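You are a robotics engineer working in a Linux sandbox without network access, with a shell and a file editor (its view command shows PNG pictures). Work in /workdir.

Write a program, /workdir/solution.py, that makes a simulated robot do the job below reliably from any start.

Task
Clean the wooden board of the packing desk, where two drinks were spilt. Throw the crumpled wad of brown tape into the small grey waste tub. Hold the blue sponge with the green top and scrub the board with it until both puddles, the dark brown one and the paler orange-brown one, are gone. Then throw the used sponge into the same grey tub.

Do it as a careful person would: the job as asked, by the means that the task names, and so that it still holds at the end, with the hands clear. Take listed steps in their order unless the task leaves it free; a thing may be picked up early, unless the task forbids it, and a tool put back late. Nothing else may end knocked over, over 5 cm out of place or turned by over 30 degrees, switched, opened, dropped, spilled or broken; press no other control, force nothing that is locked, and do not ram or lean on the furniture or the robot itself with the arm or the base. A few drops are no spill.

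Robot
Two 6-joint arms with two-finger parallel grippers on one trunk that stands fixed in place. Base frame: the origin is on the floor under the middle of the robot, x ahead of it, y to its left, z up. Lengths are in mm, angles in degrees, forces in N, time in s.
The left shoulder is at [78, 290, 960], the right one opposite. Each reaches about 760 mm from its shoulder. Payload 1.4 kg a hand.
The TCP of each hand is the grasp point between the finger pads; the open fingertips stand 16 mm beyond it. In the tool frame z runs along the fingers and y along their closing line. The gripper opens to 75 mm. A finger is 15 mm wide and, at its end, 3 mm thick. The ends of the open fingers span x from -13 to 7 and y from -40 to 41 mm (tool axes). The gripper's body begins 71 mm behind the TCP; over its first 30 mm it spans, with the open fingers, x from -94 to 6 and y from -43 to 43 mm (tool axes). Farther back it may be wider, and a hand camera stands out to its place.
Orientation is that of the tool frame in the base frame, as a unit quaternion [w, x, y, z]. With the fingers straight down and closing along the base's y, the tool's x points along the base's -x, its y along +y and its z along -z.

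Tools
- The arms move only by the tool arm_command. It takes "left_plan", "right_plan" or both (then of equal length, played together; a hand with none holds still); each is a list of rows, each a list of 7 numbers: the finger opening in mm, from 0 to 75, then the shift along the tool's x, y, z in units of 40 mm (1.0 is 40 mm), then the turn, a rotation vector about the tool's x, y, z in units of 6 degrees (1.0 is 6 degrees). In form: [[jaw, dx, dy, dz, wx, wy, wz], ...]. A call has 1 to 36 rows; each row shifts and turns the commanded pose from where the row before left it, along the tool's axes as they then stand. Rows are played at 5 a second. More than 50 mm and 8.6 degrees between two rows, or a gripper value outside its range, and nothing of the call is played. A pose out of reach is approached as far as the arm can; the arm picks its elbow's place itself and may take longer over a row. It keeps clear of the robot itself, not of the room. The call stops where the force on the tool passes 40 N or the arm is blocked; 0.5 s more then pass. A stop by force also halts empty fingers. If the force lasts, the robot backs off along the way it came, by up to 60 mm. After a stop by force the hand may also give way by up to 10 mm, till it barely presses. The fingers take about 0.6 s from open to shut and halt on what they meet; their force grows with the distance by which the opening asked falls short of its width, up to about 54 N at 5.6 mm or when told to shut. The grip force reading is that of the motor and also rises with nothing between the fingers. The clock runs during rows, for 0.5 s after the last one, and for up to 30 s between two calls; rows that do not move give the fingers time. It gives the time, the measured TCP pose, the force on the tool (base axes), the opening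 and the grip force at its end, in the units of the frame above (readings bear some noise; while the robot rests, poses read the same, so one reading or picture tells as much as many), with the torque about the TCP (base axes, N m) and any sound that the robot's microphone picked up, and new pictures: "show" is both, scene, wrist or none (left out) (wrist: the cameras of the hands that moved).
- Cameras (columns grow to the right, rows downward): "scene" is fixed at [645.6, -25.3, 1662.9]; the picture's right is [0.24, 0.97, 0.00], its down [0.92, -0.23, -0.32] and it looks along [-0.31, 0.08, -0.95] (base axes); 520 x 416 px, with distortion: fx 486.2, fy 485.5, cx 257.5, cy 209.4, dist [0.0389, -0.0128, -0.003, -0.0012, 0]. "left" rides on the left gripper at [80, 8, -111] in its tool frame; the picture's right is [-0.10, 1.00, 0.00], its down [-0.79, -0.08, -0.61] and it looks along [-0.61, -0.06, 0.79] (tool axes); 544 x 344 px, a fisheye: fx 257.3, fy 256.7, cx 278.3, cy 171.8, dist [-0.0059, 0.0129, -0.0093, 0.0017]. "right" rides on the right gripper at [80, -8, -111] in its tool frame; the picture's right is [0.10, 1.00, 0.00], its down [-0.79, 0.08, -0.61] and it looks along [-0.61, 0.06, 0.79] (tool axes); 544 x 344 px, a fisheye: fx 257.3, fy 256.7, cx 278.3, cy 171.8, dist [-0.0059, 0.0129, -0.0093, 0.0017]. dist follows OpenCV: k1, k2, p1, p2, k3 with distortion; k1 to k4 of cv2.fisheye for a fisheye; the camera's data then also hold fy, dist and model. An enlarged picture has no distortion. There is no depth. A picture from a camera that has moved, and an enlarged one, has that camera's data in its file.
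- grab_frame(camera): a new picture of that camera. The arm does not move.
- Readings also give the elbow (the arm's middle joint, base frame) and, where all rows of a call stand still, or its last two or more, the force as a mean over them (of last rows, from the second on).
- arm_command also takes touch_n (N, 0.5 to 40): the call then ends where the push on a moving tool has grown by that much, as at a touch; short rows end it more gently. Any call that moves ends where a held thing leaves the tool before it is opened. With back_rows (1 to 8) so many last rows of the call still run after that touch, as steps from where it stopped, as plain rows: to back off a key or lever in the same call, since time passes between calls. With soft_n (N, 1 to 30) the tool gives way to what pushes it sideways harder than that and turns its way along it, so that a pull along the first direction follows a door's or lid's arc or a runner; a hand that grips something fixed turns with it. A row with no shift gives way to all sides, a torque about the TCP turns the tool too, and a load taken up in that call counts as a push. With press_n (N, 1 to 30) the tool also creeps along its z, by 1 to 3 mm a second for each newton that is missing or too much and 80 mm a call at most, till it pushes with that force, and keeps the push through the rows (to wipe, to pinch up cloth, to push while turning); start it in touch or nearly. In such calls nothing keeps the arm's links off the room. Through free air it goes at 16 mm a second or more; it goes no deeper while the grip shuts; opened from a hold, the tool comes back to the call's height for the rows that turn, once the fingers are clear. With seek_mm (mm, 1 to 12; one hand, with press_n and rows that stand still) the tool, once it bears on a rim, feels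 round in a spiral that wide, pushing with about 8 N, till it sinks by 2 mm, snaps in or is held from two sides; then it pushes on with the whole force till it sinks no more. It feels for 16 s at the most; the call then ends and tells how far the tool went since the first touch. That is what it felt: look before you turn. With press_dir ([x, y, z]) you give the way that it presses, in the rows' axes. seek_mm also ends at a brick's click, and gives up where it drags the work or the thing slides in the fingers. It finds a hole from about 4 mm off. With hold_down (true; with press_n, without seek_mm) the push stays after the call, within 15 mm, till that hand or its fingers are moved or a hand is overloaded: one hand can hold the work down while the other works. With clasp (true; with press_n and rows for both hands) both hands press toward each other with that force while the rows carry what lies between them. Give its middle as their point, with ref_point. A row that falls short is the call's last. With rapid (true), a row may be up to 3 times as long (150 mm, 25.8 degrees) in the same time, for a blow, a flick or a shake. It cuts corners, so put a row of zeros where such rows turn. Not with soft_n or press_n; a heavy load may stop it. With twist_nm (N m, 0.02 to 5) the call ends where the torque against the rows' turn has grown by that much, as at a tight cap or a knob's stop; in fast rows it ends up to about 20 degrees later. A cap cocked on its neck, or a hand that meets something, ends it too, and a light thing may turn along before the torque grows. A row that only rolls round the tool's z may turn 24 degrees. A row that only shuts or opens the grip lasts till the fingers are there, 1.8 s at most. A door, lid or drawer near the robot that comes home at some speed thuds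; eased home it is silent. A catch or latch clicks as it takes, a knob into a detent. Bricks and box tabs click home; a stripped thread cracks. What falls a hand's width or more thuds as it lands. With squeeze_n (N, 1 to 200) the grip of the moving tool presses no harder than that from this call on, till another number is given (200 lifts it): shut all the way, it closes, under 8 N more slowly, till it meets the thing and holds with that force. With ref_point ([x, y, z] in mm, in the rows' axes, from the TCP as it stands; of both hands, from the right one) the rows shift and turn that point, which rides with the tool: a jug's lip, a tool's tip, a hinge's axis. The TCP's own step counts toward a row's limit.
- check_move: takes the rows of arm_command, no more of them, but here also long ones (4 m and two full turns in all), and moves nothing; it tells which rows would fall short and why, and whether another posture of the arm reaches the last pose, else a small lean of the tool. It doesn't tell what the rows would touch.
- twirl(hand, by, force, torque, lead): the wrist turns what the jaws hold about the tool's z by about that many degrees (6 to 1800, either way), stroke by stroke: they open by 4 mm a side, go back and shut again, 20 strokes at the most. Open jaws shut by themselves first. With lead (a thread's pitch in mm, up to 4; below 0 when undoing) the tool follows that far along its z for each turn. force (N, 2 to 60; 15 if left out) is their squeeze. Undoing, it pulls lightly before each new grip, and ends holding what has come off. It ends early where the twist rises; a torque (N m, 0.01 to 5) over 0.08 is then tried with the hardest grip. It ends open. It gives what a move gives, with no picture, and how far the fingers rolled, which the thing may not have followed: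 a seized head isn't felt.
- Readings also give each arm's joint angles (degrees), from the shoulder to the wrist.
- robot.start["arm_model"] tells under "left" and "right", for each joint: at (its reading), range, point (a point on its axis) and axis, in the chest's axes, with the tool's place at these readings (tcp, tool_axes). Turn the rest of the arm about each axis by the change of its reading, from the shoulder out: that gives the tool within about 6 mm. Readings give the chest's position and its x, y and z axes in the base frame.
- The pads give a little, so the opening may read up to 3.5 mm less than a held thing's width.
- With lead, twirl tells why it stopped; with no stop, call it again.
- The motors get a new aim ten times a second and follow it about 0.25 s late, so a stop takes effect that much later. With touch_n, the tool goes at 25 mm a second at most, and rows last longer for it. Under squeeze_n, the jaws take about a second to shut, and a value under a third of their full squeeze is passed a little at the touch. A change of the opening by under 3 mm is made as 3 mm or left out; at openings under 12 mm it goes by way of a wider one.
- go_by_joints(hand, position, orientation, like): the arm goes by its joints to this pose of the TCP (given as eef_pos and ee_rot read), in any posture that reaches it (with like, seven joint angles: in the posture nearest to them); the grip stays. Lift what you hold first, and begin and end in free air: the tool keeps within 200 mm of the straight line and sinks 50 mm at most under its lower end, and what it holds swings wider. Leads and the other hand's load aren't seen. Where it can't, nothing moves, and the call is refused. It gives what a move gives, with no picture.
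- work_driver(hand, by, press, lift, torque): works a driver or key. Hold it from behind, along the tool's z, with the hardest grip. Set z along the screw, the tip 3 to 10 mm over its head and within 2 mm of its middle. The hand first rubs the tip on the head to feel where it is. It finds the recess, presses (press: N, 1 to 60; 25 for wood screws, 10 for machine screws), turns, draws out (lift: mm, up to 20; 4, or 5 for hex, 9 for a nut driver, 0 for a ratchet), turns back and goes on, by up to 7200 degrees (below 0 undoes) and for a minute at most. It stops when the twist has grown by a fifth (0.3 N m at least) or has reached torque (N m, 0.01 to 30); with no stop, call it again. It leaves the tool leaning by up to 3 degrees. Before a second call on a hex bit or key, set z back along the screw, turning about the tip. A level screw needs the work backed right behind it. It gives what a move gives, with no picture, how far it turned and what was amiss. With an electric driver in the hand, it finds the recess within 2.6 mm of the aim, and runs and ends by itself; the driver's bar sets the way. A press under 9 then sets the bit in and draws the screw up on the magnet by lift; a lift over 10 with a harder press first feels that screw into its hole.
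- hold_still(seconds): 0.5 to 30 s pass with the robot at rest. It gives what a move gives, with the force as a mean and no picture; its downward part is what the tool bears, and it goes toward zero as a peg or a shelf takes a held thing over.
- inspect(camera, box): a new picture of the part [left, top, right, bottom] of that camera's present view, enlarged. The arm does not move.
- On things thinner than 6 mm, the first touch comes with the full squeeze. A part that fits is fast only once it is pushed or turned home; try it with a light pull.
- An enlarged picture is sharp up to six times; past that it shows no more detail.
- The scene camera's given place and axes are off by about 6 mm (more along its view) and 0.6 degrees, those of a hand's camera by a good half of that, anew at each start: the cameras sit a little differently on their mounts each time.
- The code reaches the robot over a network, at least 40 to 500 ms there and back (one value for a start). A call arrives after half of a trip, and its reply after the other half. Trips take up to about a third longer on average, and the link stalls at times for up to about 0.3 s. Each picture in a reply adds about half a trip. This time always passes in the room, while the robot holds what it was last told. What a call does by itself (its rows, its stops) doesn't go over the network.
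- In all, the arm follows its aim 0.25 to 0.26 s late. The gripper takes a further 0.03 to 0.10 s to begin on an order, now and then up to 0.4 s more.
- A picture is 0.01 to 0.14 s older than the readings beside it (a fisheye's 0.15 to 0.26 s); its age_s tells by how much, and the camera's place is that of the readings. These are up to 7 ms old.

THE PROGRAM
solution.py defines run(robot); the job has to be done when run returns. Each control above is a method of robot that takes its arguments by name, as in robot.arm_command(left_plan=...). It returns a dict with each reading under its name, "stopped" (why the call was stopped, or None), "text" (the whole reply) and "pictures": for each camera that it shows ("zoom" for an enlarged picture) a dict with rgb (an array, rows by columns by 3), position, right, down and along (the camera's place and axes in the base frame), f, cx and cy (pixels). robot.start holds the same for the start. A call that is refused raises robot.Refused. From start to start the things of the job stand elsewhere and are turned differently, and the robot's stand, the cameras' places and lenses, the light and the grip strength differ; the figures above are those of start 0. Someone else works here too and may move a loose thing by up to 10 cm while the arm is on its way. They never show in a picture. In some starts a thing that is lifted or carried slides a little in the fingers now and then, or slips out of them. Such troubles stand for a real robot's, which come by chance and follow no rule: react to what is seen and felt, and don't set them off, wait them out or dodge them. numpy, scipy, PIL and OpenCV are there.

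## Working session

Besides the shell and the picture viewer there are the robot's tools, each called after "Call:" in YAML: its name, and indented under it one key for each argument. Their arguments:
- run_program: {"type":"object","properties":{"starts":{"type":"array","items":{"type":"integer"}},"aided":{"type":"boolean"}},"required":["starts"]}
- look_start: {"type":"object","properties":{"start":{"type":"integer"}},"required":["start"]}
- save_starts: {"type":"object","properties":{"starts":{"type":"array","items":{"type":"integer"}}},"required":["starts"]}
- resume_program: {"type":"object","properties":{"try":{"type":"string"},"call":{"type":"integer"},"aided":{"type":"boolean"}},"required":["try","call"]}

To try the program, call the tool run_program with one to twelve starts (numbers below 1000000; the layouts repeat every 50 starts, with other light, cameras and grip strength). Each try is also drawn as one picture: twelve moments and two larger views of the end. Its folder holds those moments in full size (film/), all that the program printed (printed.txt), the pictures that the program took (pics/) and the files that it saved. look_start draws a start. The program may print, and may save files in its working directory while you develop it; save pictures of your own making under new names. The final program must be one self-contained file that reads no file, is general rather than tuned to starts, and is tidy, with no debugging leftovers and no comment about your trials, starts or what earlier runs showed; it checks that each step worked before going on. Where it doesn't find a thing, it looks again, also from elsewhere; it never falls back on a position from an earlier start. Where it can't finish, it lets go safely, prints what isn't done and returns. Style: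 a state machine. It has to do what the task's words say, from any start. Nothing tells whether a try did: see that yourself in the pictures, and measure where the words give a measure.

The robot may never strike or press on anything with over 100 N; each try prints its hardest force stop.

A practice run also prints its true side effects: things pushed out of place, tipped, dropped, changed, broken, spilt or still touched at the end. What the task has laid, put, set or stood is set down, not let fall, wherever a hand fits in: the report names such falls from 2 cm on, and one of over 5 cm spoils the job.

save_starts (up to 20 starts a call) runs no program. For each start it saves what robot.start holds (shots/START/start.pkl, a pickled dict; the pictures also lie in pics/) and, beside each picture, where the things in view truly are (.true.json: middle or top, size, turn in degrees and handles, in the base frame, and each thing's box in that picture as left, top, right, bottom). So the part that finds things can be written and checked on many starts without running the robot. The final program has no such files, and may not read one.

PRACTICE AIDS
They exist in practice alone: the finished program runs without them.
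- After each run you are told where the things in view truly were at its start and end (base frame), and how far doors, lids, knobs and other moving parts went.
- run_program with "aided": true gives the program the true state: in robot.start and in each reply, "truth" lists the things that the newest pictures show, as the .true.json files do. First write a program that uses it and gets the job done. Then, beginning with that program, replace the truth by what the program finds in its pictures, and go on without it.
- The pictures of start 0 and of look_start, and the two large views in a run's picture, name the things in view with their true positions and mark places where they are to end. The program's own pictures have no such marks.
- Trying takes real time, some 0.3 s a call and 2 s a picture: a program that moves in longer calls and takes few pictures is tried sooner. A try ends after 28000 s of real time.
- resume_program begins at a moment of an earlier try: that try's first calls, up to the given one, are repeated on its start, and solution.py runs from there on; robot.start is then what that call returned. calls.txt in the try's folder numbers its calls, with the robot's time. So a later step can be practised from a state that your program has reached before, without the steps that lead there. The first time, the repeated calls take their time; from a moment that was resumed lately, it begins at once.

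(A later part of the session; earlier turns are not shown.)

View /workdir/view/a.png

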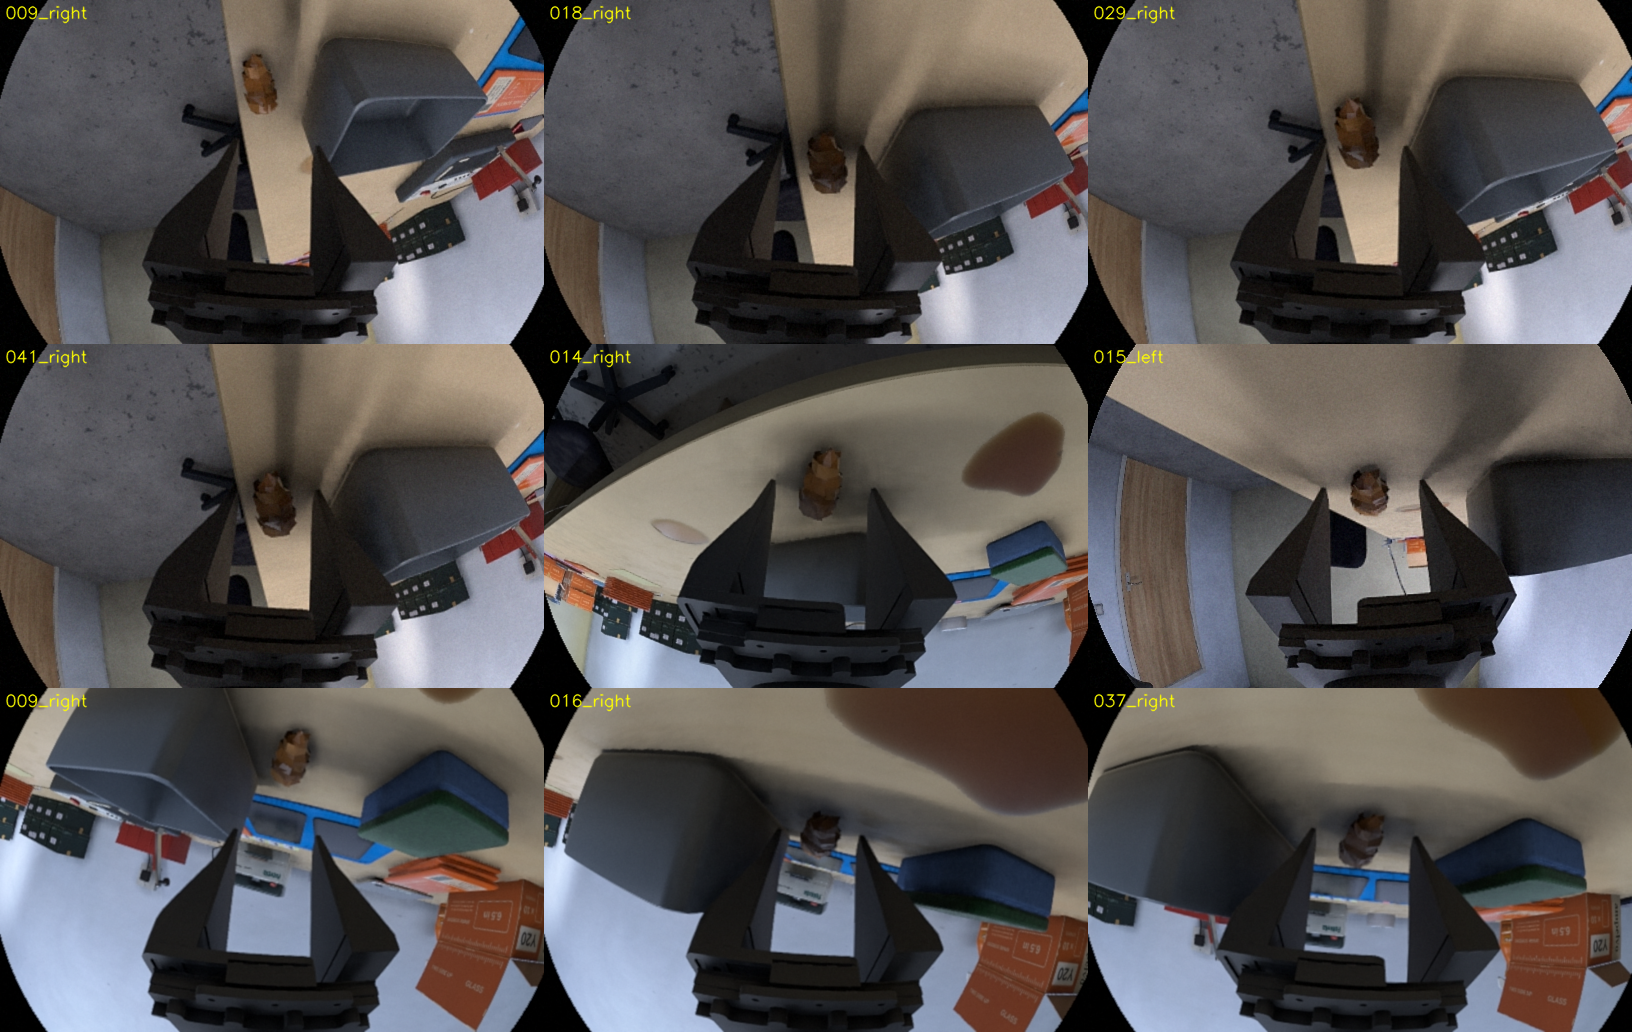

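```bash
cd /workdir && f() { grep -v "^   td\|in tub\|STATE\|!!" runs/018_start$1/log.txt | sed 's/foot/f/g; s/Box//g; s/Pose//g; s/<\[.*\]> //; s/ F\[[^]]*\]//' | cut -c1-190; }; echo == 2; f 2 | sed -n '9,24p'; echo == 5; f 5 | sed -n '9,19p'; echo == 3; f 3 | sed -n '9,17p'; echo == 24; f 24 | grep -A7 stage | head -9
```

```text
== 2
#23 t44 p8 release ([533.   44.9 844.3] [34.6 55.   0. ]) |r [532.   46.2 838.4] [34.8 54.9  0.3] w24.1 T:wad[543.  55. 843.] T:tub[546.  55. 780.]
#27 t53 p9 survey ([543.6  56.2] yaw 36 f 750.0) ([465.8 168.7] yaw -26 f 750.0) None |r [ 268.  -439.9  998.3] [-30.3  12.2  -0.2] w74.8
#28 t53 p10 stage ([460.4 171.3 777.5] [-25.6  25.    0. ]) ([388.7 203.  777.5] [56.8 25.   0. ]) |r [ 268.  -439.9  998.3] [-30.3  12.2  -0.2] w74.8
#30 t60 p11 sponge seen <([461.1 173.6] yaw -21 f 781.6) m0.36 l3.0> |l [437.3 182.4 868.1] [-25.3  25.3   0.2] w75.0 T:sponge[467. 169. 766.]
#32 t63 p12 sponge seen <([461.8 172.9] yaw -21 f 779.6) m0.37 l2.2> |l [460.9 176.6 823.3] [-21.8  25.6  -1.7] w75.0 T:sponge[467. 169. 766.]
#34 t66 p12 down ([457.6 175.3 783.7] [-21.2  25.   -1.1]) |l [459.8 175.8 784.1] [-21.2  25.7  -1.1] w75.0 T:sponge[467. 169. 766.]
#36 t73 p13 gripped |l [461.5 175.2 784.4] [-21.3  26.1  -1.1] w27.3 T:sponge[470. 172. 767.]
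#42 t83 p13 put |l [390.4 205.5 786.4] [56.7 24.8 -2.4] w23.5 T:sponge[396. 215. 768.]
#48 t96 p14 survey ([543.7  56.1] yaw 36 f 750.0) ([300.3 346. ] yaw 34 f 750.0) None |l [ 298.2  388.4 1027. ] [20.2 17.9 -0. ] w75.0 T:sponge[301. 346. 766.]
#49 t96 p15 stage ([295.3 342.7 777.5] [33.6 25.   0. ]) ([293.7 262.5 777.5] [67.4 25.   0. ]) |l [ 298.2  388.4 1027. ] [20.2 17.9 -0. ] w75.0 T:sponge[301. 346. 766.]
#51 t104 p16 sponge seen <([293.5 344.2] yaw 33 f 782.0) m0.26 l3.3> |l [275.3 334.  871.4] [33.2 25.4 -0.2] w75.0 T:sponge[301. 346. 766.]
#53 t108 p17 sponge seen <([294.  343.6] yaw 33 f 780.0) m0.25 l3.4> |l [295.  341.6 819.8] [33.3 25.3  0.3] w75.0 T:sponge[301. 346. 766.]
#57 t113 p17 down ([290.8 340.9 784. ] [33.  25.   0.9]) |l [291.8 341.3 791.8] [33.3 25.2  0.3] w75.0 T:sponge[301. 346. 766.]
#59 t121 p18 gripped |l [296.7 340.  793.4] [32.8 26.2 -0.1] w3.8 T:sponge[302. 347. 768.]
#59 t121 p18 SETBACK the fingers missed the sponge |l [296.7 340.  793.4] [32.8 26.2 -0.1] w3.8 T:sponge[302. 347. 768.]
#65 t134 p19 survey ([543.7  56. ] yaw 36 f 750.0) ([283.6 360.6] yaw 38 f 750.0) None |l [ 298.3  389.1 1043.9] [20.2 18.4  0.2] w75.0 T:sponge[284. 360. 766.]
== 5
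#22 t38 p8 release ([561.8 -25.  845.2] [29.5 55.   0. ]) |r [562.3 -24.6 843.3] [29.1 55.7 -0. ] w25.1 T:wad[567. -21. 841.] T:tub[570. -20. 780.]
#26 t46 p9 survey ([562.3 -14. ] yaw 45 f 750.0) ([399.2 158.7] yaw -64 f 750.0) None |r [ 269.5 -440.   998.2] [-30.2  11.8  -0.3] w74.9
#27 t46 p10 stage ([396.5 164.1 777.5] [-63.5  25.    0. ]) ([383.5 152.9 777.5] [-125.5   25.     0. ]) |r [ 269.5 -440.   998.2] [-30.2  11.8  -0.3] w74.9
#29 t54 p11 sponge seen <([398.7 159.8] yaw -64 f 777.3) m0.27 l3.8> |l [385.7 184.9 869.5] [-63.3  25.1   0.4] w74.9 T:sponge[404. 152. 766.]
#31 t57 p12 sponge seen <([399.8 157.3] yaw -65 f 776.6) m0.24 l3.5> |l [403.  161.1 817.6] [-64.2  25.1  -1.2] w74.9 T:sponge[404. 152. 766.]
#33 t60 p12 down ([398.8 161.4 781. ] [-64.7  25.   -1.5]) |l [399.9 161.9 780.9] [-64.2  25.2  -1.3] w74.9 T:sponge[404. 152. 766.]
#35 t66 p13 gripped |l [398.9 160.7 779.8] [-64.5  25.2  -1.3] w29.6 T:sponge[404. 152. 767.]
#41 t75 p13 put |l [389.8 147.9 783.1] [-125.2   25.1   -0.6] w27.4 T:sponge[386. 139. 768.]
#47 t89 p14 survey ([562.2 -14. ] yaw 45 f 750.0) ([286. 221.] yaw -18 f 750.0) None |l [ 298.4  389.7 1028.4] [20.1 17.9  0.2] w74.9
#48 t89 p15 stage ([280.3 222.8 777.5] [-17.8  25.    0. ]) ([281.6 214.5 777.5] [66.7 25.   0. ]) |l [ 298.4  389.7 1028.4] [20.1 17.9  0.2] w74.9
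#50 t96 p16 sponge seen <([282.6 218.5] yaw -17 f 779.1) m0.30 l5.1> |l [260.6 226.7 868.9] [-17.8  24.8   0.1] w74.9 T:sponge[291. 215. 766.]
== 3
#22 t36 p8 release ([541.3  78.6 848.4] [39.2 55.   0. ]) |r [542.6  81.  850.1] [38.8 55.1  0.2] w24.8 T:wad[548.  79. 832.] T:tub[547.  78. 780.]
#26 t44 p9 survey ([538.2  70.5] yaw 36 f 750.0) ([425.3 148.4] yaw -56 f 750.0) None |r [ 269.6 -442.4 1000.4] [-30.1  12.1  -0.3] w75.0
#27 t44 p10 stage ([422.  153.4 777.5] [-56.2  25.    0. ]) ([400.5 179.1 777.5] [54.6 25.   0. ]) |r [ 269.6 -442.4 1000.4] [-30.1  12.1  -0.3] w75.0
#29 t50 p11 sponge seen <([435.1 155.2] yaw -58 f 788.0) m0.33 l3.1> |l [406.5 172.6 865.2] [-56.   24.5   0.2] w75.0 T:sponge[436. 158. 766.]
#31 t53 p12 sponge seen <([434.1 158.5] yaw -59 f 786.7) m0.30 l2.3> |l [430.2 161.8 829.6] [-58.2  25.5   1.9] w75.0 T:sponge[436. 158. 766.]
#33 t56 p12 down ([429.7 164.  791.3] [-58.9  25.    1.6]) |l [431.4 163.  791.1] [-58.8  25.4   2.1] w75.0 T:sponge[436. 158. 766.]
#35 t63 p13 gripped |l [431.8 161.8 791.1] [-58.7  25.7   2. ] w25.4 T:sponge[437. 157. 767.]
#37 t69 p13 SETBACK the left hand is empty |l [406.5 189.4 820.8] [54.3 24.7  1.6] w2.2 T:sponge[405. 214. 786.]
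#44 t83 p14 survey ([537.9  71.8] yaw 36 f 750.0) ([404.6 196.3] yaw 47 f 750.0) None |l [ 298.   389.6 1029.2] [19.9 18.1  0.1] w74.5
== 24
#213 t306 p50 stage ([605.4 135.3 784.7] [-90.9  32.   12. ]) ([436.2 167.3 784.7] [51.2 32.  12. ]) |l [ 297.9  389.5 1032.8] [20.  17.9  0.3] w75.0
#215 t314 p51 sponge seen <([591.9 128.5] yaw 85 f 778.5) m0.29 l3.3> |l [594.6 155.7 874.8] [-90.7  31.5  12.6] w75.0 T:sponge[591. 122. 766.]
#217 t317 p52 sponge seen <([591.8 124.8] yaw 85 f 777.8) m0.26 l3.1> |l [593.8 133.2 832.7] [-94.3  31.6  13.5] w75.0 T:sponge[591. 122. 766.]
#219 t320 p52 down ([591.2 128.5 789.1] [-95.1  32.   13. ]) |l [592.4 128.7 789.8] [-94.7  31.7  13.8] w75.0 T:sponge[591. 122. 766.]
#221 t327 p53 gripped |l [590.8 126.8 786.8] [-95.   32.6  13.4] w17.4 T:sponge[598. 119. 768.]
#223 t334 p53 SETBACK the left hand is empty |l [422.8 162.8 824.7] [51.  32.2 12.9] w4.5 T:sponge[415. 183. 793.]
#229 t348 p54 survey ([687.2  21.3] yaw 49 f 750.0) ([432.2 189. ] yaw 43 f 750.0) None |l [ 299.   389.1 1032.1] [20.  18.   0.5] w75.0
#232 t355 p56 sponge seen <([410.6 185.5] yaw 44 f 786.2) m0.30 l1.5> |r [390.4 146.  868.2] [42.1 45.2 -0. ] w75.0 T:sponge[421. 180. 766.]
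```

View /workdir/runs/018_start2/film.png

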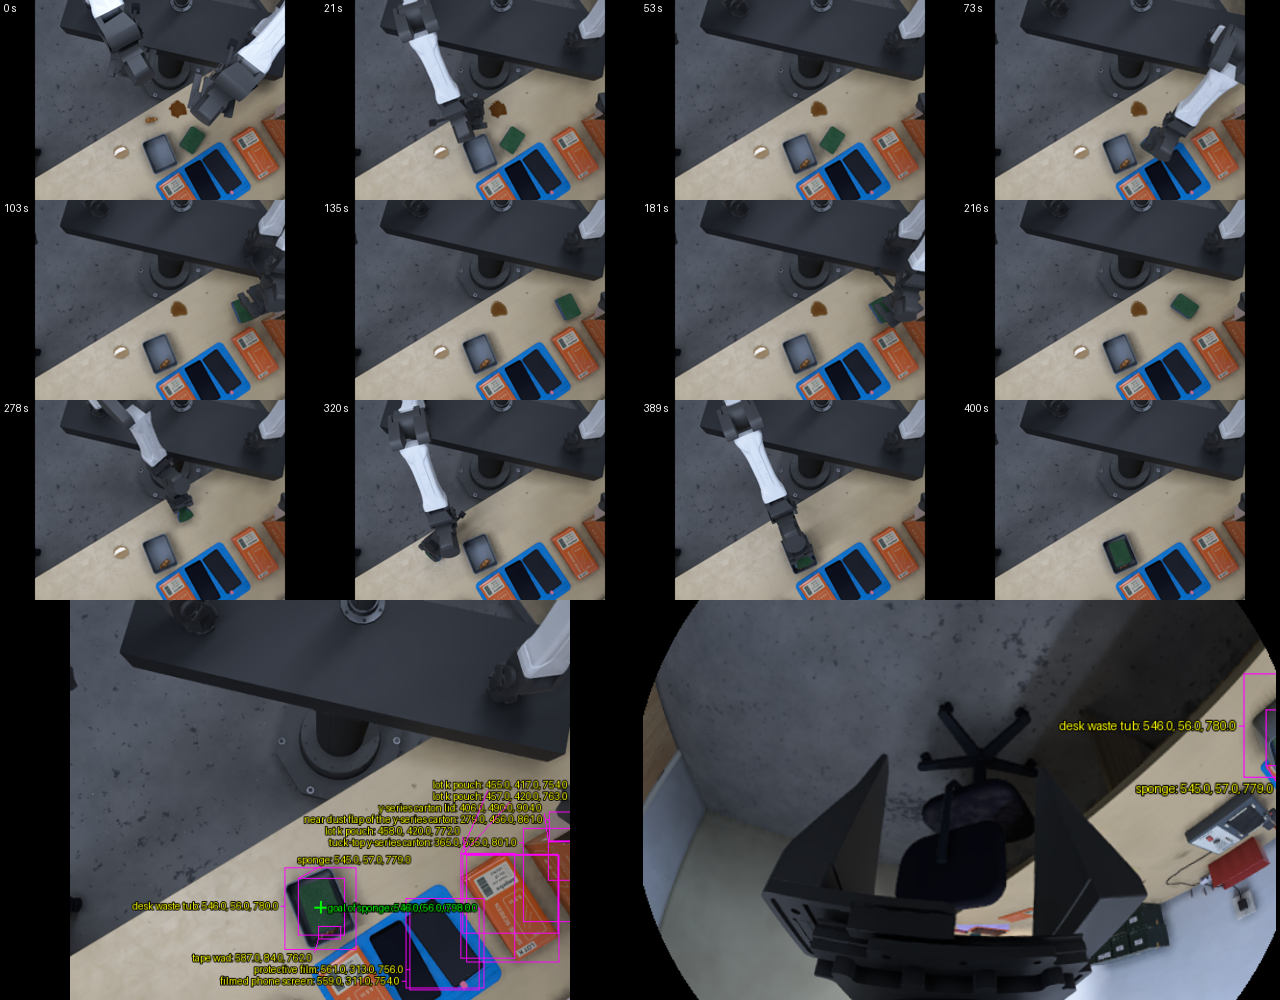

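```bash
cd /workdir && wc -l src/*.py && cat src/1_head.py src/2_vision.py
```

```text
  146 src/1_head.py
  399 src/2_vision.py
  262 src/3_arm.py
  149 src/4_plan.py
  404 src/5_job.py
   39 src/9_debug.py
 1399 total
"""Clean the packing desk: bin the tape wad, scrub both puddles away, bin the sponge.

A state machine (see Job.run).  The scene camera finds the things and checks the
result of each step; the hand cameras guide the last centimetres.  Lengths are in
mm and angles in degrees, in the robot's base frame, unless a name says otherwise.
"""
from dataclasses import dataclass, replace
from itertools import product

import cv2
import numpy as np
from scipy.optimize import least_squares
from scipy.spatial.transform import Rotation

BOARD_Z = 750.0
WORK_AREA = (200.0, 860.0, -380.0, 440.0)    # x and y limits of what the arms can reach
UP = np.array([0.0, 0.0, 1.0])


# --------------------------------------------------------------------------- geometry

def unit(angle):
    return np.array([np.cos(np.radians(angle)), np.sin(np.radians(angle))])


def bearing(vector):
    return float(np.degrees(np.arctan2(vector[1], vector[0])))


def wrap(angle, period=360.0):
    return (angle + period / 2) % period - period / 2


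def at(xy, z):
    return np.array([xy[0], xy[1], z], float)


FINGERS_DOWN = np.diag([-1.0, 1.0, -1.0])


@dataclass
class Pose:
    """Fingers down, leaning forward by tilt, rolled about the forward line, facing heading."""
    position: np.ndarray
    heading: float
    tilt: float
    roll: float = 0.0

    @classmethod
    def of(cls, position, axes):
        pitch, roll, heading = Rotation.from_matrix(axes @ FINGERS_DOWN).as_euler("yxz", degrees=True)
        return cls(np.array(position, float), heading, -pitch, roll)

    @property
    def angles(self):
        return np.array([self.heading, self.tilt, self.roll], float)

    @property
    def axes(self):
        lean = Rotation.from_euler("yxz", [-self.tilt, self.roll, self.heading], degrees=True)
        return lean.as_matrix() @ FINGERS_DOWN

    @property
    def xy(self):
        return self.position[:2]

    @property
    def z(self):
        return self.position[2]

    def at_height(self, z):
        return replace(self, position=at(self.xy, z))

    def over(self, xy):
        return replace(self, position=at(xy, self.z))

    def shifted(self, offset):
        return replace(self, position=self.position + offset)

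    def toward(self, other, share):
        return Pose(self.position + share * (other.position - self.position),
                    *(self.angles + share * (other.angles - self.angles)))

    def carry(self, tool_points):
        """Points of the tool frame in the base frame."""
        return self.position + tool_points @ self.axes.T

    def in_tool(self, points):
        return (points - self.position) @ self.axes


@dataclass
class Box:
    """A thing that stands on the board, as an upright box with rounded corners."""
    xy: np.ndarray
    yaw: float              # of the long side
    length: float
    width: float
    height: float
    corner: float
    profile: tuple = ((0, 0), (1, 0))     # (share of the height, inset of the outline there)
    foot: float = BOARD_Z

    @property
    def middle(self):
        return at(self.xy, self.foot + self.height / 2)

    @property
    def top(self):
        return self.foot + self.height

    @property
    def axes(self):
        return np.array([unit(self.yaw), unit(self.yaw + 90)])

    def shifted(self, offset):
        return replace(self, xy=self.xy + offset[:2], foot=self.foot + offset[2])

    def surface(self):
        """Points whose hull is the thing."""
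        angles = np.radians([quarter + a for quarter in (0, 90, 180, 270) for a in (1, 30, 60, 89)])
        outward = np.column_stack([np.cos(angles), np.sin(angles)])
        inner = np.sign(outward) * (np.array([self.length, self.width]) / 2 - self.corner)
        return np.vstack([
            np.column_stack([self.xy + (inner + (self.corner - inset) * outward) @ self.axes,
                             np.full(len(angles), self.foot + share * self.height)])
            for share, inset in self.profile])

    def outline_distance(self, points):
        """Signed distance to the outline as seen from above; negative inside."""
        local = np.abs((np.asarray(points)[..., :2] - self.xy) @ self.axes.T)
        beyond = local - (np.array([self.length, self.width]) / 2 - self.corner)
        return (np.linalg.norm(np.maximum(beyond, 0), axis=-1)
                + np.minimum(beyond.max(axis=-1), 0) - self.corner)

    def distance(self, points):
        side = self.outline_distance(points)
        above = np.asarray(points)[..., 2] - self.top
        return (np.hypot(np.maximum(side, 0), np.maximum(above, 0))
                + np.minimum(np.maximum(side, above), 0))


TUB = Box(np.zeros(2), 0.0, 130.0, 100.0, 60.0, 14.0, ((0, 5), (1, 0)))
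SPONGE = Box(np.zeros(2), 0.0, 90.0, 60.0, 32.0, 8.0)
GREEN_LAYER = replace(SPONGE, height=8.0, foot=SPONGE.top - 8.0)
WAD = Box(np.zeros(2), 0.0, 50.0, 26.0, 20.0, 12.0, ((0, 10), (0.5, 0), (1, 10)))


# ----------------------------------------------------------------------------- vision

def fisheye_radius(picture, angle):
    return angle * np.polyval([*picture["dist"][3::-1], 1.0], angle ** 2)


def project(picture, points):
    """Columns and rows at which a picture shows these points."""
    offset = np.asarray(points, float) - picture["position"]
    x, y, z = (offset @ np.asarray(picture[axis]) for axis in ("right", "down", "along"))
    if picture.get("model") == "fisheye":
        radius = np.hypot(x, y) + 1e-9
        scale = fisheye_radius(picture, np.minimum(np.arctan2(radius, z), 1.5)) / radius
        u, v = x * scale, y * scale
    else:
        u, v = x / np.maximum(z, 1e-3), y / np.maximum(z, 1e-3)
        if picture.get("dist") is not None:
            k1, k2, p1, p2, k3 = picture["dist"]
            r2 = np.minimum(u * u + v * v, 1.5)
            scale = np.polyval([k3, k2, k1, 1.0], r2)
            u, v = (u * scale + 2 * p1 * u * v + p2 * (r2 + 2 * u * u),
                    v * scale + 2 * p2 * u * v + p1 * (r2 + 2 * v * v))
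    return picture["cx"] + picture["f"] * u, picture["cy"] + picture.get("fy", picture["f"]) * v


def around(xy, reach):
    return xy[0] - reach, xy[0] + reach, xy[1] - reach, xy[1] + reach


def hull_distance(corners, points):
    """Signed distance of points in a plane to the hull of the corners; negative inside."""
    hull = corners[cv2.convexHull(corners.astype("f4"), returnPoints=False).ravel()]
    normals = (np.roll(hull, -1, axis=0) - hull)[:, ::-1] * [1, -1]
    normals /= np.linalg.norm(normals, axis=1, keepdims=True) + 1e-9
    return (points @ normals.T - (hull * normals).sum(axis=1)).max(axis=1)


@dataclass
class Fit:
    box: Box
    misfit: float       # mean distance between the outline that was seen and the box's
    upright: np.ndarray     # the direction in which the box is seen to stand

    @property
    def lean(self):
        return float(np.degrees(np.arccos(min(1.0, self.upright[2]))))


class View:
    """A grid of sight lines from one camera, with colours told relative to the wood's."""
    HEIGHT_PLAY = 0.0       # how far the board's height and slope, as seen, may be off
    LEAN_PLAY = 0.0

    def __init__(self, camera, rays, rgb, seen, cell):
        self.camera, self.rays, self.rgb, self.seen, self.cell = camera, rays, rgb, seen, cell
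        log = np.log(rgb + 4)
        colour = np.dstack([log[..., 0] - log[..., 1], log[..., 1] - log[..., 2], log[..., 1]])
        self.red, self.yellow, self.light = np.moveaxis(colour - self._wood_colour(colour), 2, 0)
        self.glare = rgb[..., 0] > 250
        warmth = self.red + self.yellow
        self.brown = np.where(seen, warmth + 0.3 * np.minimum(self.light, 0), 0)
        self.wood = seen & (self.light > -0.9) & (np.abs(self.red) < 0.13) & (
            (np.abs(warmth) < 0.2) | self.glare & (warmth < 0))
        self.green = (seen & (self.yellow - self.red > 0.1) & (self.red < -0.2) & (self.yellow > -0.22)
                      & (self.light < -0.1))
        self.tape = seen & (self.red > 0.12)
        self.blue = seen & (self.red < -0.25) & (self.yellow < -0.35)
        self.grey = (seen & (warmth + 0.15 * self.light < -0.22) & ~self.glare
                     & (self.red > -0.45) & (self.yellow > -0.55))

    def _wood_colour(self, colour):
        """The commonest colour among the light, warm pixels below the camera."""
        red, yellow, light = np.moveaxis(colour, 2, 0)
        likely = (self.seen & (self.rays[..., 2] < -0.1) & (self.rgb[..., 0] < 250) & (light > 4.1)
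                  & (red > -0.06) & (red < 0.3) & (yellow > -0.03) & (yellow < 0.45)
                  & (red + yellow > 0.04))
        if likely.sum() < 50:
            return np.array([0.08, 0.12, 5.1])
        samples = colour[likely]
        return np.median(samples[samples[:, 2] > np.percentile(samples[:, 2], 80) - 0.35], axis=0)

    def _morph(self, mask, operation, size):
        n = 2 * max(1, round(size / self.cell / 2)) + 1
        disc = cv2.getStructuringElement(cv2.MORPH_ELLIPSE, (n, n))
        return cv2.morphologyEx(mask.astype("u1"), operation, disc) > 0

    def opened(self, mask, size):
        return self._morph(mask, cv2.MORPH_OPEN, size)

    def closed(self, mask, size):
        return self._morph(mask, cv2.MORPH_CLOSE, size)

    def grown(self, mask, margin):
        return self._morph(mask, cv2.MORPH_DILATE, 2 * margin)

    @staticmethod
    def filled(mask):
        outlines = cv2.findContours(mask.astype("u1"), cv2.RETR_EXTERNAL, cv2.CHAIN_APPROX_NONE)[0]
        return cv2.drawContours(np.zeros(mask.shape, "u1"), outlines, -1, 1, cv2.FILLED) > 0

    def _polygon(self, cells):
        corners = cv2.convexHull(np.round(cells[:, ::-1]).astype("i4"))
        return cv2.fillConvexPoly(np.zeros(self.seen.shape, "u1"), corners, 1) > 0

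    def hull(self, mask):
        return self._polygon(np.argwhere(mask))

    def silhouette(self, points):
        return self._polygon(self.cells_of(points))

    def patches(self, mask, least_area):
        """The mask's connected patches, largest first."""
        _, labels, stats, _ = cv2.connectedComponentsWithStats(mask.astype("u1"))
        areas = stats[1:, cv2.CC_STAT_AREA] * self.cell ** 2
        return [labels == k + 1 for k in np.argsort(-areas) if areas[k] >= least_area]

    def meets(self, rays, z):
        """Where these sight lines pass the height z."""
        falls = np.minimum(rays[..., 2:], -0.02)
        return self.camera[:2] + rays[..., :2] * (z - self.camera[2]) / falls

    def outline(self, patch, hidden):
        """The sight lines along a patch's edge, but for where something may hide more of it."""
        known = cv2.erode((self.seen & ~hidden).astype("u1"), np.ones((7, 7), "u1"), borderValue=0)
        patch = self.filled(patch)
        inner = cv2.erode(patch.astype("u1"), cv2.getStructuringElement(cv2.MORPH_CROSS, (3, 3)))
        return self.rays[patch & (inner == 0) & (known > 0)]

    def fit(self, rays, guesses):
        """Move a box, from the best of these guesses, until the sight lines graze it."""
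        if len(rays) < 20:
            return None
        rays = rays[::max(1, len(rays) // 150)]
        sight = rays.mean(axis=0) / np.linalg.norm(rays.mean(axis=0))
        plane = np.linalg.svd(sight[None])[2][1:].T
        distance = np.linalg.norm(guesses[0].middle - self.camera)

        def flat(directions):
            return distance * (directions @ plane) / np.maximum(directions @ sight, 0.05)[:, None]

        def turn(p):
            return Rotation.from_euler("zxy", [p[2], *(self.LEAN_PLAY * p[4:])], degrees=True)

        def misses(p, guess, surface):
            middle = guess.middle + [p[0], p[1], self.HEIGHT_PLAY * p[3]]
            return hull_distance(flat(turn(p).apply(surface) + middle - self.camera), targets) + self.cell / 2

        def errors(p, guess, surface):
            """Edges well outside the box hardly count: they may be those of other things."""
            miss = misses(p, guess, surface) / 1.5
            miss = np.where(miss > 0, miss / np.hypot(1, miss / 2), np.arcsinh(miss))
            return np.append(6 * miss / np.sqrt(len(rays)), p / [25, 25, 12, 1, 1, 1])

        targets = flat(rays)
        shapes = [(guess, guess.surface() - guess.middle) for guess in guesses]
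        results = [least_squares(errors, np.zeros(6), args=shape, max_nfev=40, x_scale=[5, 5, 5, 1, 1, 1])
                   for shape in shapes]
        best = int(np.argmin([result.cost for result in results]))
        p, guess = results[best].x, guesses[best]
        box = replace(guess, xy=guess.xy + p[:2], yaw=guess.yaw + p[2], foot=guess.foot + self.HEIGHT_PLAY * p[3])
        return Fit(box, float(np.minimum(np.abs(misses(p, *shapes[best])), 10).mean()), turn(p).apply(UP))

    def fit_patch(self, patch, shape, hidden, turns=(0, 45, 90, 135)):
        """The shape fitted to a patch; None if too little of the patch's edge is in sight."""
        rays = self.outline(patch, hidden)
        if len(rays) * self.cell < 0.8 * (shape.length + shape.width):
            return None
        xy = self.meets(self.rays[patch].mean(axis=0), shape.middle[2])
        return self.fit(rays, [replace(shape, xy=xy, yaw=shape.yaw + turn) for turn in turns])


def best_fit(fits, tolerance):
    return min((fit for fit in fits if fit and fit.misfit < tolerance), key=lambda fit: fit.misfit, default=None)


def green_layer_of(sponge):
    return replace(GREEN_LAYER, xy=sponge.xy, yaw=sponge.yaw, foot=sponge.top - GREEN_LAYER.height)


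def sponge_under(layer):
    return replace(SPONGE, xy=layer.xy, yaw=layer.yaw, foot=layer.top - SPONGE.height)


@dataclass
class Patch:
    """A brown patch on the board."""
    points: np.ndarray
    area: float
    strength: float

    @property
    def xy(self):
        return self.points.mean(axis=0)

    @property
    def axes(self):
        """Its narrow and its long direction, as columns."""
        return np.linalg.eigh(np.cov(self.points.T))[1]

    @property
    def width(self):
        return np.ptp(self.points @ self.axes[:, 0])


class Map(View):
    """A picture from well above, laid flat on the board."""

    def __init__(self, picture, area=WORK_AREA, cell=1.5):
        self.origin = np.array([area[0], area[2]], float)
        x, y = np.meshgrid(np.arange(area[0], area[1], cell), np.arange(area[2], area[3], cell),
                           indexing="ij")
        self.xy = np.dstack([x, y])
        places = np.dstack([x, y, np.full_like(x, BOARD_Z)])
        u, v = project(picture, places)
        rows, columns = picture["rgb"].shape[:2]
        seen = (u > 1) & (u < columns - 2) & (v > 1) & (v < rows - 2)
        if picture.get("model") == "fisheye":
            seen &= np.hypot(u - picture["cx"], v - picture["cy"]) < picture["f"]
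        rgb = cv2.remap(cv2.GaussianBlur(picture["rgb"].astype("f4"), (0, 0), 0.6),
                        u.astype("f4"), v.astype("f4"), cv2.INTER_LINEAR)
        camera = np.asarray(picture["position"], float)
        rays = (places - camera) / np.linalg.norm(places - camera, axis=2, keepdims=True)
        super().__init__(camera, rays, rgb, seen, cell)
        self.board = self._board()

    def _board(self):
        """The convex outline of the wood, and so of the board with all that stands on it."""
        patches = self.patches(self.opened(self.wood, 14), 1500)
        if not patches:
            return np.zeros_like(self.seen)
        return self.hull(np.any([p for p in patches if p.sum() > 0.2 * patches[0].sum()], axis=0))

    def cells_of(self, points):
        return (self.meets(points - self.camera, BOARD_Z) - self.origin) / self.cell

    def sample(self, layer, places):
        cells = np.round((np.asarray(places)[..., :2] - self.origin) / self.cell).astype(int)
        cells = np.clip(cells, 0, np.array(layer.shape[:2]) - 1)
        return layer[cells[..., 0], cells[..., 1]]

    def depth_in(self, mask):
        """For each cell, how far inside the mask it lies."""
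        padded = np.pad(mask.astype("u1"), 1)
        return cv2.distanceTransform(padded, cv2.DIST_L2, 5)[1:-1, 1:-1] * self.cell

    def find_tub(self):
        grey = self.board & self.grey
        lit = self.opened(grey & (self.light > -0.9), 20)
        grey &= (self.light > -1.5) | self.grown(lit, 25)
        patches = [patch for patch in self.patches(self.opened(self.closed(grey, 4), 20), 10000)
                   if lit[patch].mean() > 0.1]
        fit = best_fit([self.fit_patch(patch, TUB, ~self.board) for patch in patches[:4]], 3.5)
        return fit and fit.box

    def find_sponge(self):
        """The sponge, found by its green layer."""
        patches = self.patches(self.opened(self.closed(self.green, 4), 8), 2500)
        fit = best_fit([self.fit_patch(patch, GREEN_LAYER, ~self.seen) for patch in patches[:4]], 5.0)
        return fit and sponge_under(fit.box)

    def packaging(self):
        """The red-orange cartons and pouches, with their labels."""
        orange = self.seen & (self.red > 0.33) & (self.red > self.yellow + 0.04)
        hulls = [self.hull(patch) for patch in self.patches(self.closed(orange, 8), 700)]
        return np.any(hulls + [np.zeros_like(orange)], axis=0)

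    def against_wood(self, layer, reach=35):
        """A layer less the level that it has on the clean wood nearby."""
        weight = self.opened(self.wood & (np.abs(self.brown) < 0.15), 8).astype("f4")

        def blur(values):
            return cv2.GaussianBlur(values.astype("f4"), (0, 0), reach / self.cell)

        for _ in range(3):
            difference = layer - blur(layer * weight) / (blur(weight) + 1e-3)
            spread = np.median(np.abs(difference[weight > 0])) if weight.any() else 0
            weight = weight * (np.abs(difference) < 0.01 + 5 * spread)
        return difference

    def brown_patches(self):
        """Brown patches with wood around them: the puddles and the wad."""
        brown, light = self.against_wood(self.brown), self.against_wood(self.light)
        usable = (self.seen & self.grown(self.board, 6) & (light > -1.7)
                  & ~self.grown(self.packaging(), 8))
        tinted = usable & (brown > 0.075) & (self.red > -0.02)
        glint = usable & (light > 0.17) & self.grown(tinted, 20)
        mask = self.closed(tinted, 4) | self.closed(glint | tinted & self.grown(glint, 12), 12)
        found = []
        for patch in self.patches(self.opened(self.filled(mask), 6), 150):
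            ring = self.grown(patch, 14) & ~self.grown(patch, 5) & self.seen
            coloured = patch & tinted
            if (self.wood[ring].mean() > 0.35 and coloured.sum() > 0.08 * patch.sum()
                    and np.median((self.red - self.yellow)[coloured]) < 0.08):
                found.append(Patch(self.xy[patch], patch.sum() * self.cell ** 2,
                                   float(np.percentile(brown[coloured], 90))))
        return found

    def wad_among(self, patches):
        for patch in patches:
            if patch.strength > 0.33 and 350 < patch.area < 1700 and patch.width < 42:
                xy = self.meets(at(patch.xy, BOARD_Z) - self.camera, WAD.middle[2])
                return replace(WAD, xy=xy, yaw=bearing(patch.axes[:, 1]))
        return None

    def tub_has_moved(self, tub, before, hand=None):
        """Whether wood shows where the tub stood, or the tub where wood was (ahead of the hand)."""
        place = self.silhouette(tub.surface())
        taken = before.wood & self.grey & ~self.wood & self.grown(place, 40) & ~place
        if hand:
            taken &= (self.xy - self.meets(hand.position - self.camera, BOARD_Z)) @ unit(hand.heading) > 30
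        changed = place & self.wood & ~before.wood | taken
        return bool(self.patches(self.opened(changed, 6), 300))

    def shows_in_tub(self, tub, colour, least_area):
        """Whether a patch of this colour lies within the tub's rim."""
        place = self.silhouette(tub.surface())
        return any(place[patch].mean() > 0.93
                   for patch in self.patches(self.opened(colour, 4), least_area))

    def load_offset(self, colour, points, heading):
        """From where the tip of a held thing is seen to where these points of it are read, or None."""
        axes = np.array([unit(heading), unit(heading + 90)])

        def tip(mask):
            local = self.meets(self.rays[mask], points[:, 2].mean()) @ axes.T
            front = local[local[:, 0] > local[:, 0].max() - 18]
            return np.array([front[:, 0].max(), (front[:, 1].min() + front[:, 1].max()) / 2]) @ axes

        expected = self.silhouette(points)
        offsets = [tip(expected) - tip(patch) for patch in self.patches(self.opened(colour, 4), 80)
                   if patch.sum() < 1.3 * expected.sum()]
        return min((offset for offset in offsets if np.linalg.norm(offset) < 50), key=np.linalg.norm, default=None)

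    def footprint(self, points, margin):
        return self.grown(self.silhouette(np.column_stack([points, np.full(len(points), BOARD_Z)])), margin)

    def residue(self, puddle):
        """The places in and around a puddle that are still stained; None if it is not in plain view."""
        bare = self.wood | (self.brown > 0)
        if bare[self.footprint(puddle, 3)].mean() < 0.98:
            return None
        tint = cv2.GaussianBlur(self.against_wood(self.brown, 60).astype("f4"), (0, 0), 1.5 / self.cell)
        zone = self.footprint(puddle, 55) & (self.depth_in(self.filled(bare)) > 5)
        zone &= ~self.grown(self.packaging(), 8)
        grain = 1.5 * np.median(np.abs(tint[zone]))
        patches = self.patches(zone & (tint > np.clip(4 * grain, 0.022, 0.04)), 12)
        self.dbg = tint, zone, grain  # dbg
        return self.xy[np.any(patches, axis=0)] if patches else np.empty((0, 2))


class CloseUp(View):
    """A hand camera's picture of what is near the fingers."""
    HEIGHT_PLAY = 10.0
    LEAN_PLAY = 4.0

    def __init__(self, picture, in_the_way):
        self.picture = picture
        rows, columns = np.indices(picture["rgb"].shape[:2])
        x, y = (columns - picture["cx"]) / picture["f"], (rows - picture["cy"]) / picture["fy"]
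        radius = np.hypot(x, y) + 1e-9
        table = np.linspace(0, 1.5, 300)
        angle = np.interp(radius, fisheye_radius(picture, table), table)
        rays = (np.dstack([x * np.sin(angle) / radius, y * np.sin(angle) / radius, np.cos(angle)])
                @ np.array([picture["right"], picture["down"], picture["along"]]))
        super().__init__(np.asarray(picture["position"], float), rays,
                         cv2.GaussianBlur(picture["rgb"].astype("f4"), (0, 0), 1.0), radius < 1.0, 0.6)
        self.hidden = self.grown(np.any([self.silhouette(part) for part in in_the_way], axis=0), 1.5)

    def cells_of(self, points):
        return np.column_stack(project(self.picture, points)[::-1])

    def _patches_at(self, mask, box, reach, least_area):
        zone = self.grown(self.silhouette(box.surface()), reach / 2)
        mask = self.opened(self.closed(mask & ~self.hidden, 3), 3)
        return [patch for patch in self.patches(mask, least_area) if zone[patch].any()]

    def find_wad(self, expected, reach):
        """The brown patch of the wad's size that lies nearest to where it is expected."""
        found = []
        for patch in self._patches_at(self.tape, expected, reach, 100):
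            places = self.meets(self.rays[patch], expected.middle[2])
            wad = replace(expected, xy=self.meets(self.rays[patch].mean(axis=0), expected.middle[2]),
                          yaw=bearing(Patch(places, 0, 0).axes[:, 1]))
            size = patch.sum() / self.silhouette(wad.surface()).sum()
            self.size = size  # dbg
            if 0.3 < size < 1.8 and np.linalg.norm(wad.xy - expected.xy) < reach:
                found.append(wad)
        return min(found, key=lambda wad: np.linalg.norm(wad.xy - expected.xy), default=None)

    def find_sponge(self, expected, reach):
        layer = green_layer_of(expected)
        fits = [self.fit_patch(patch, layer, self.hidden, (0, -20, 20))
                for patch in self._patches_at(self.green, layer, reach, 200)]
        self.fits = fits  # dbg
        fit = best_fit([fit for fit in fits if fit and fit.lean < 12
                        and np.linalg.norm(fit.box.middle - layer.middle) < reach], 1.5)
        return fit and replace(fit, box=sponge_under(fit.box))
```

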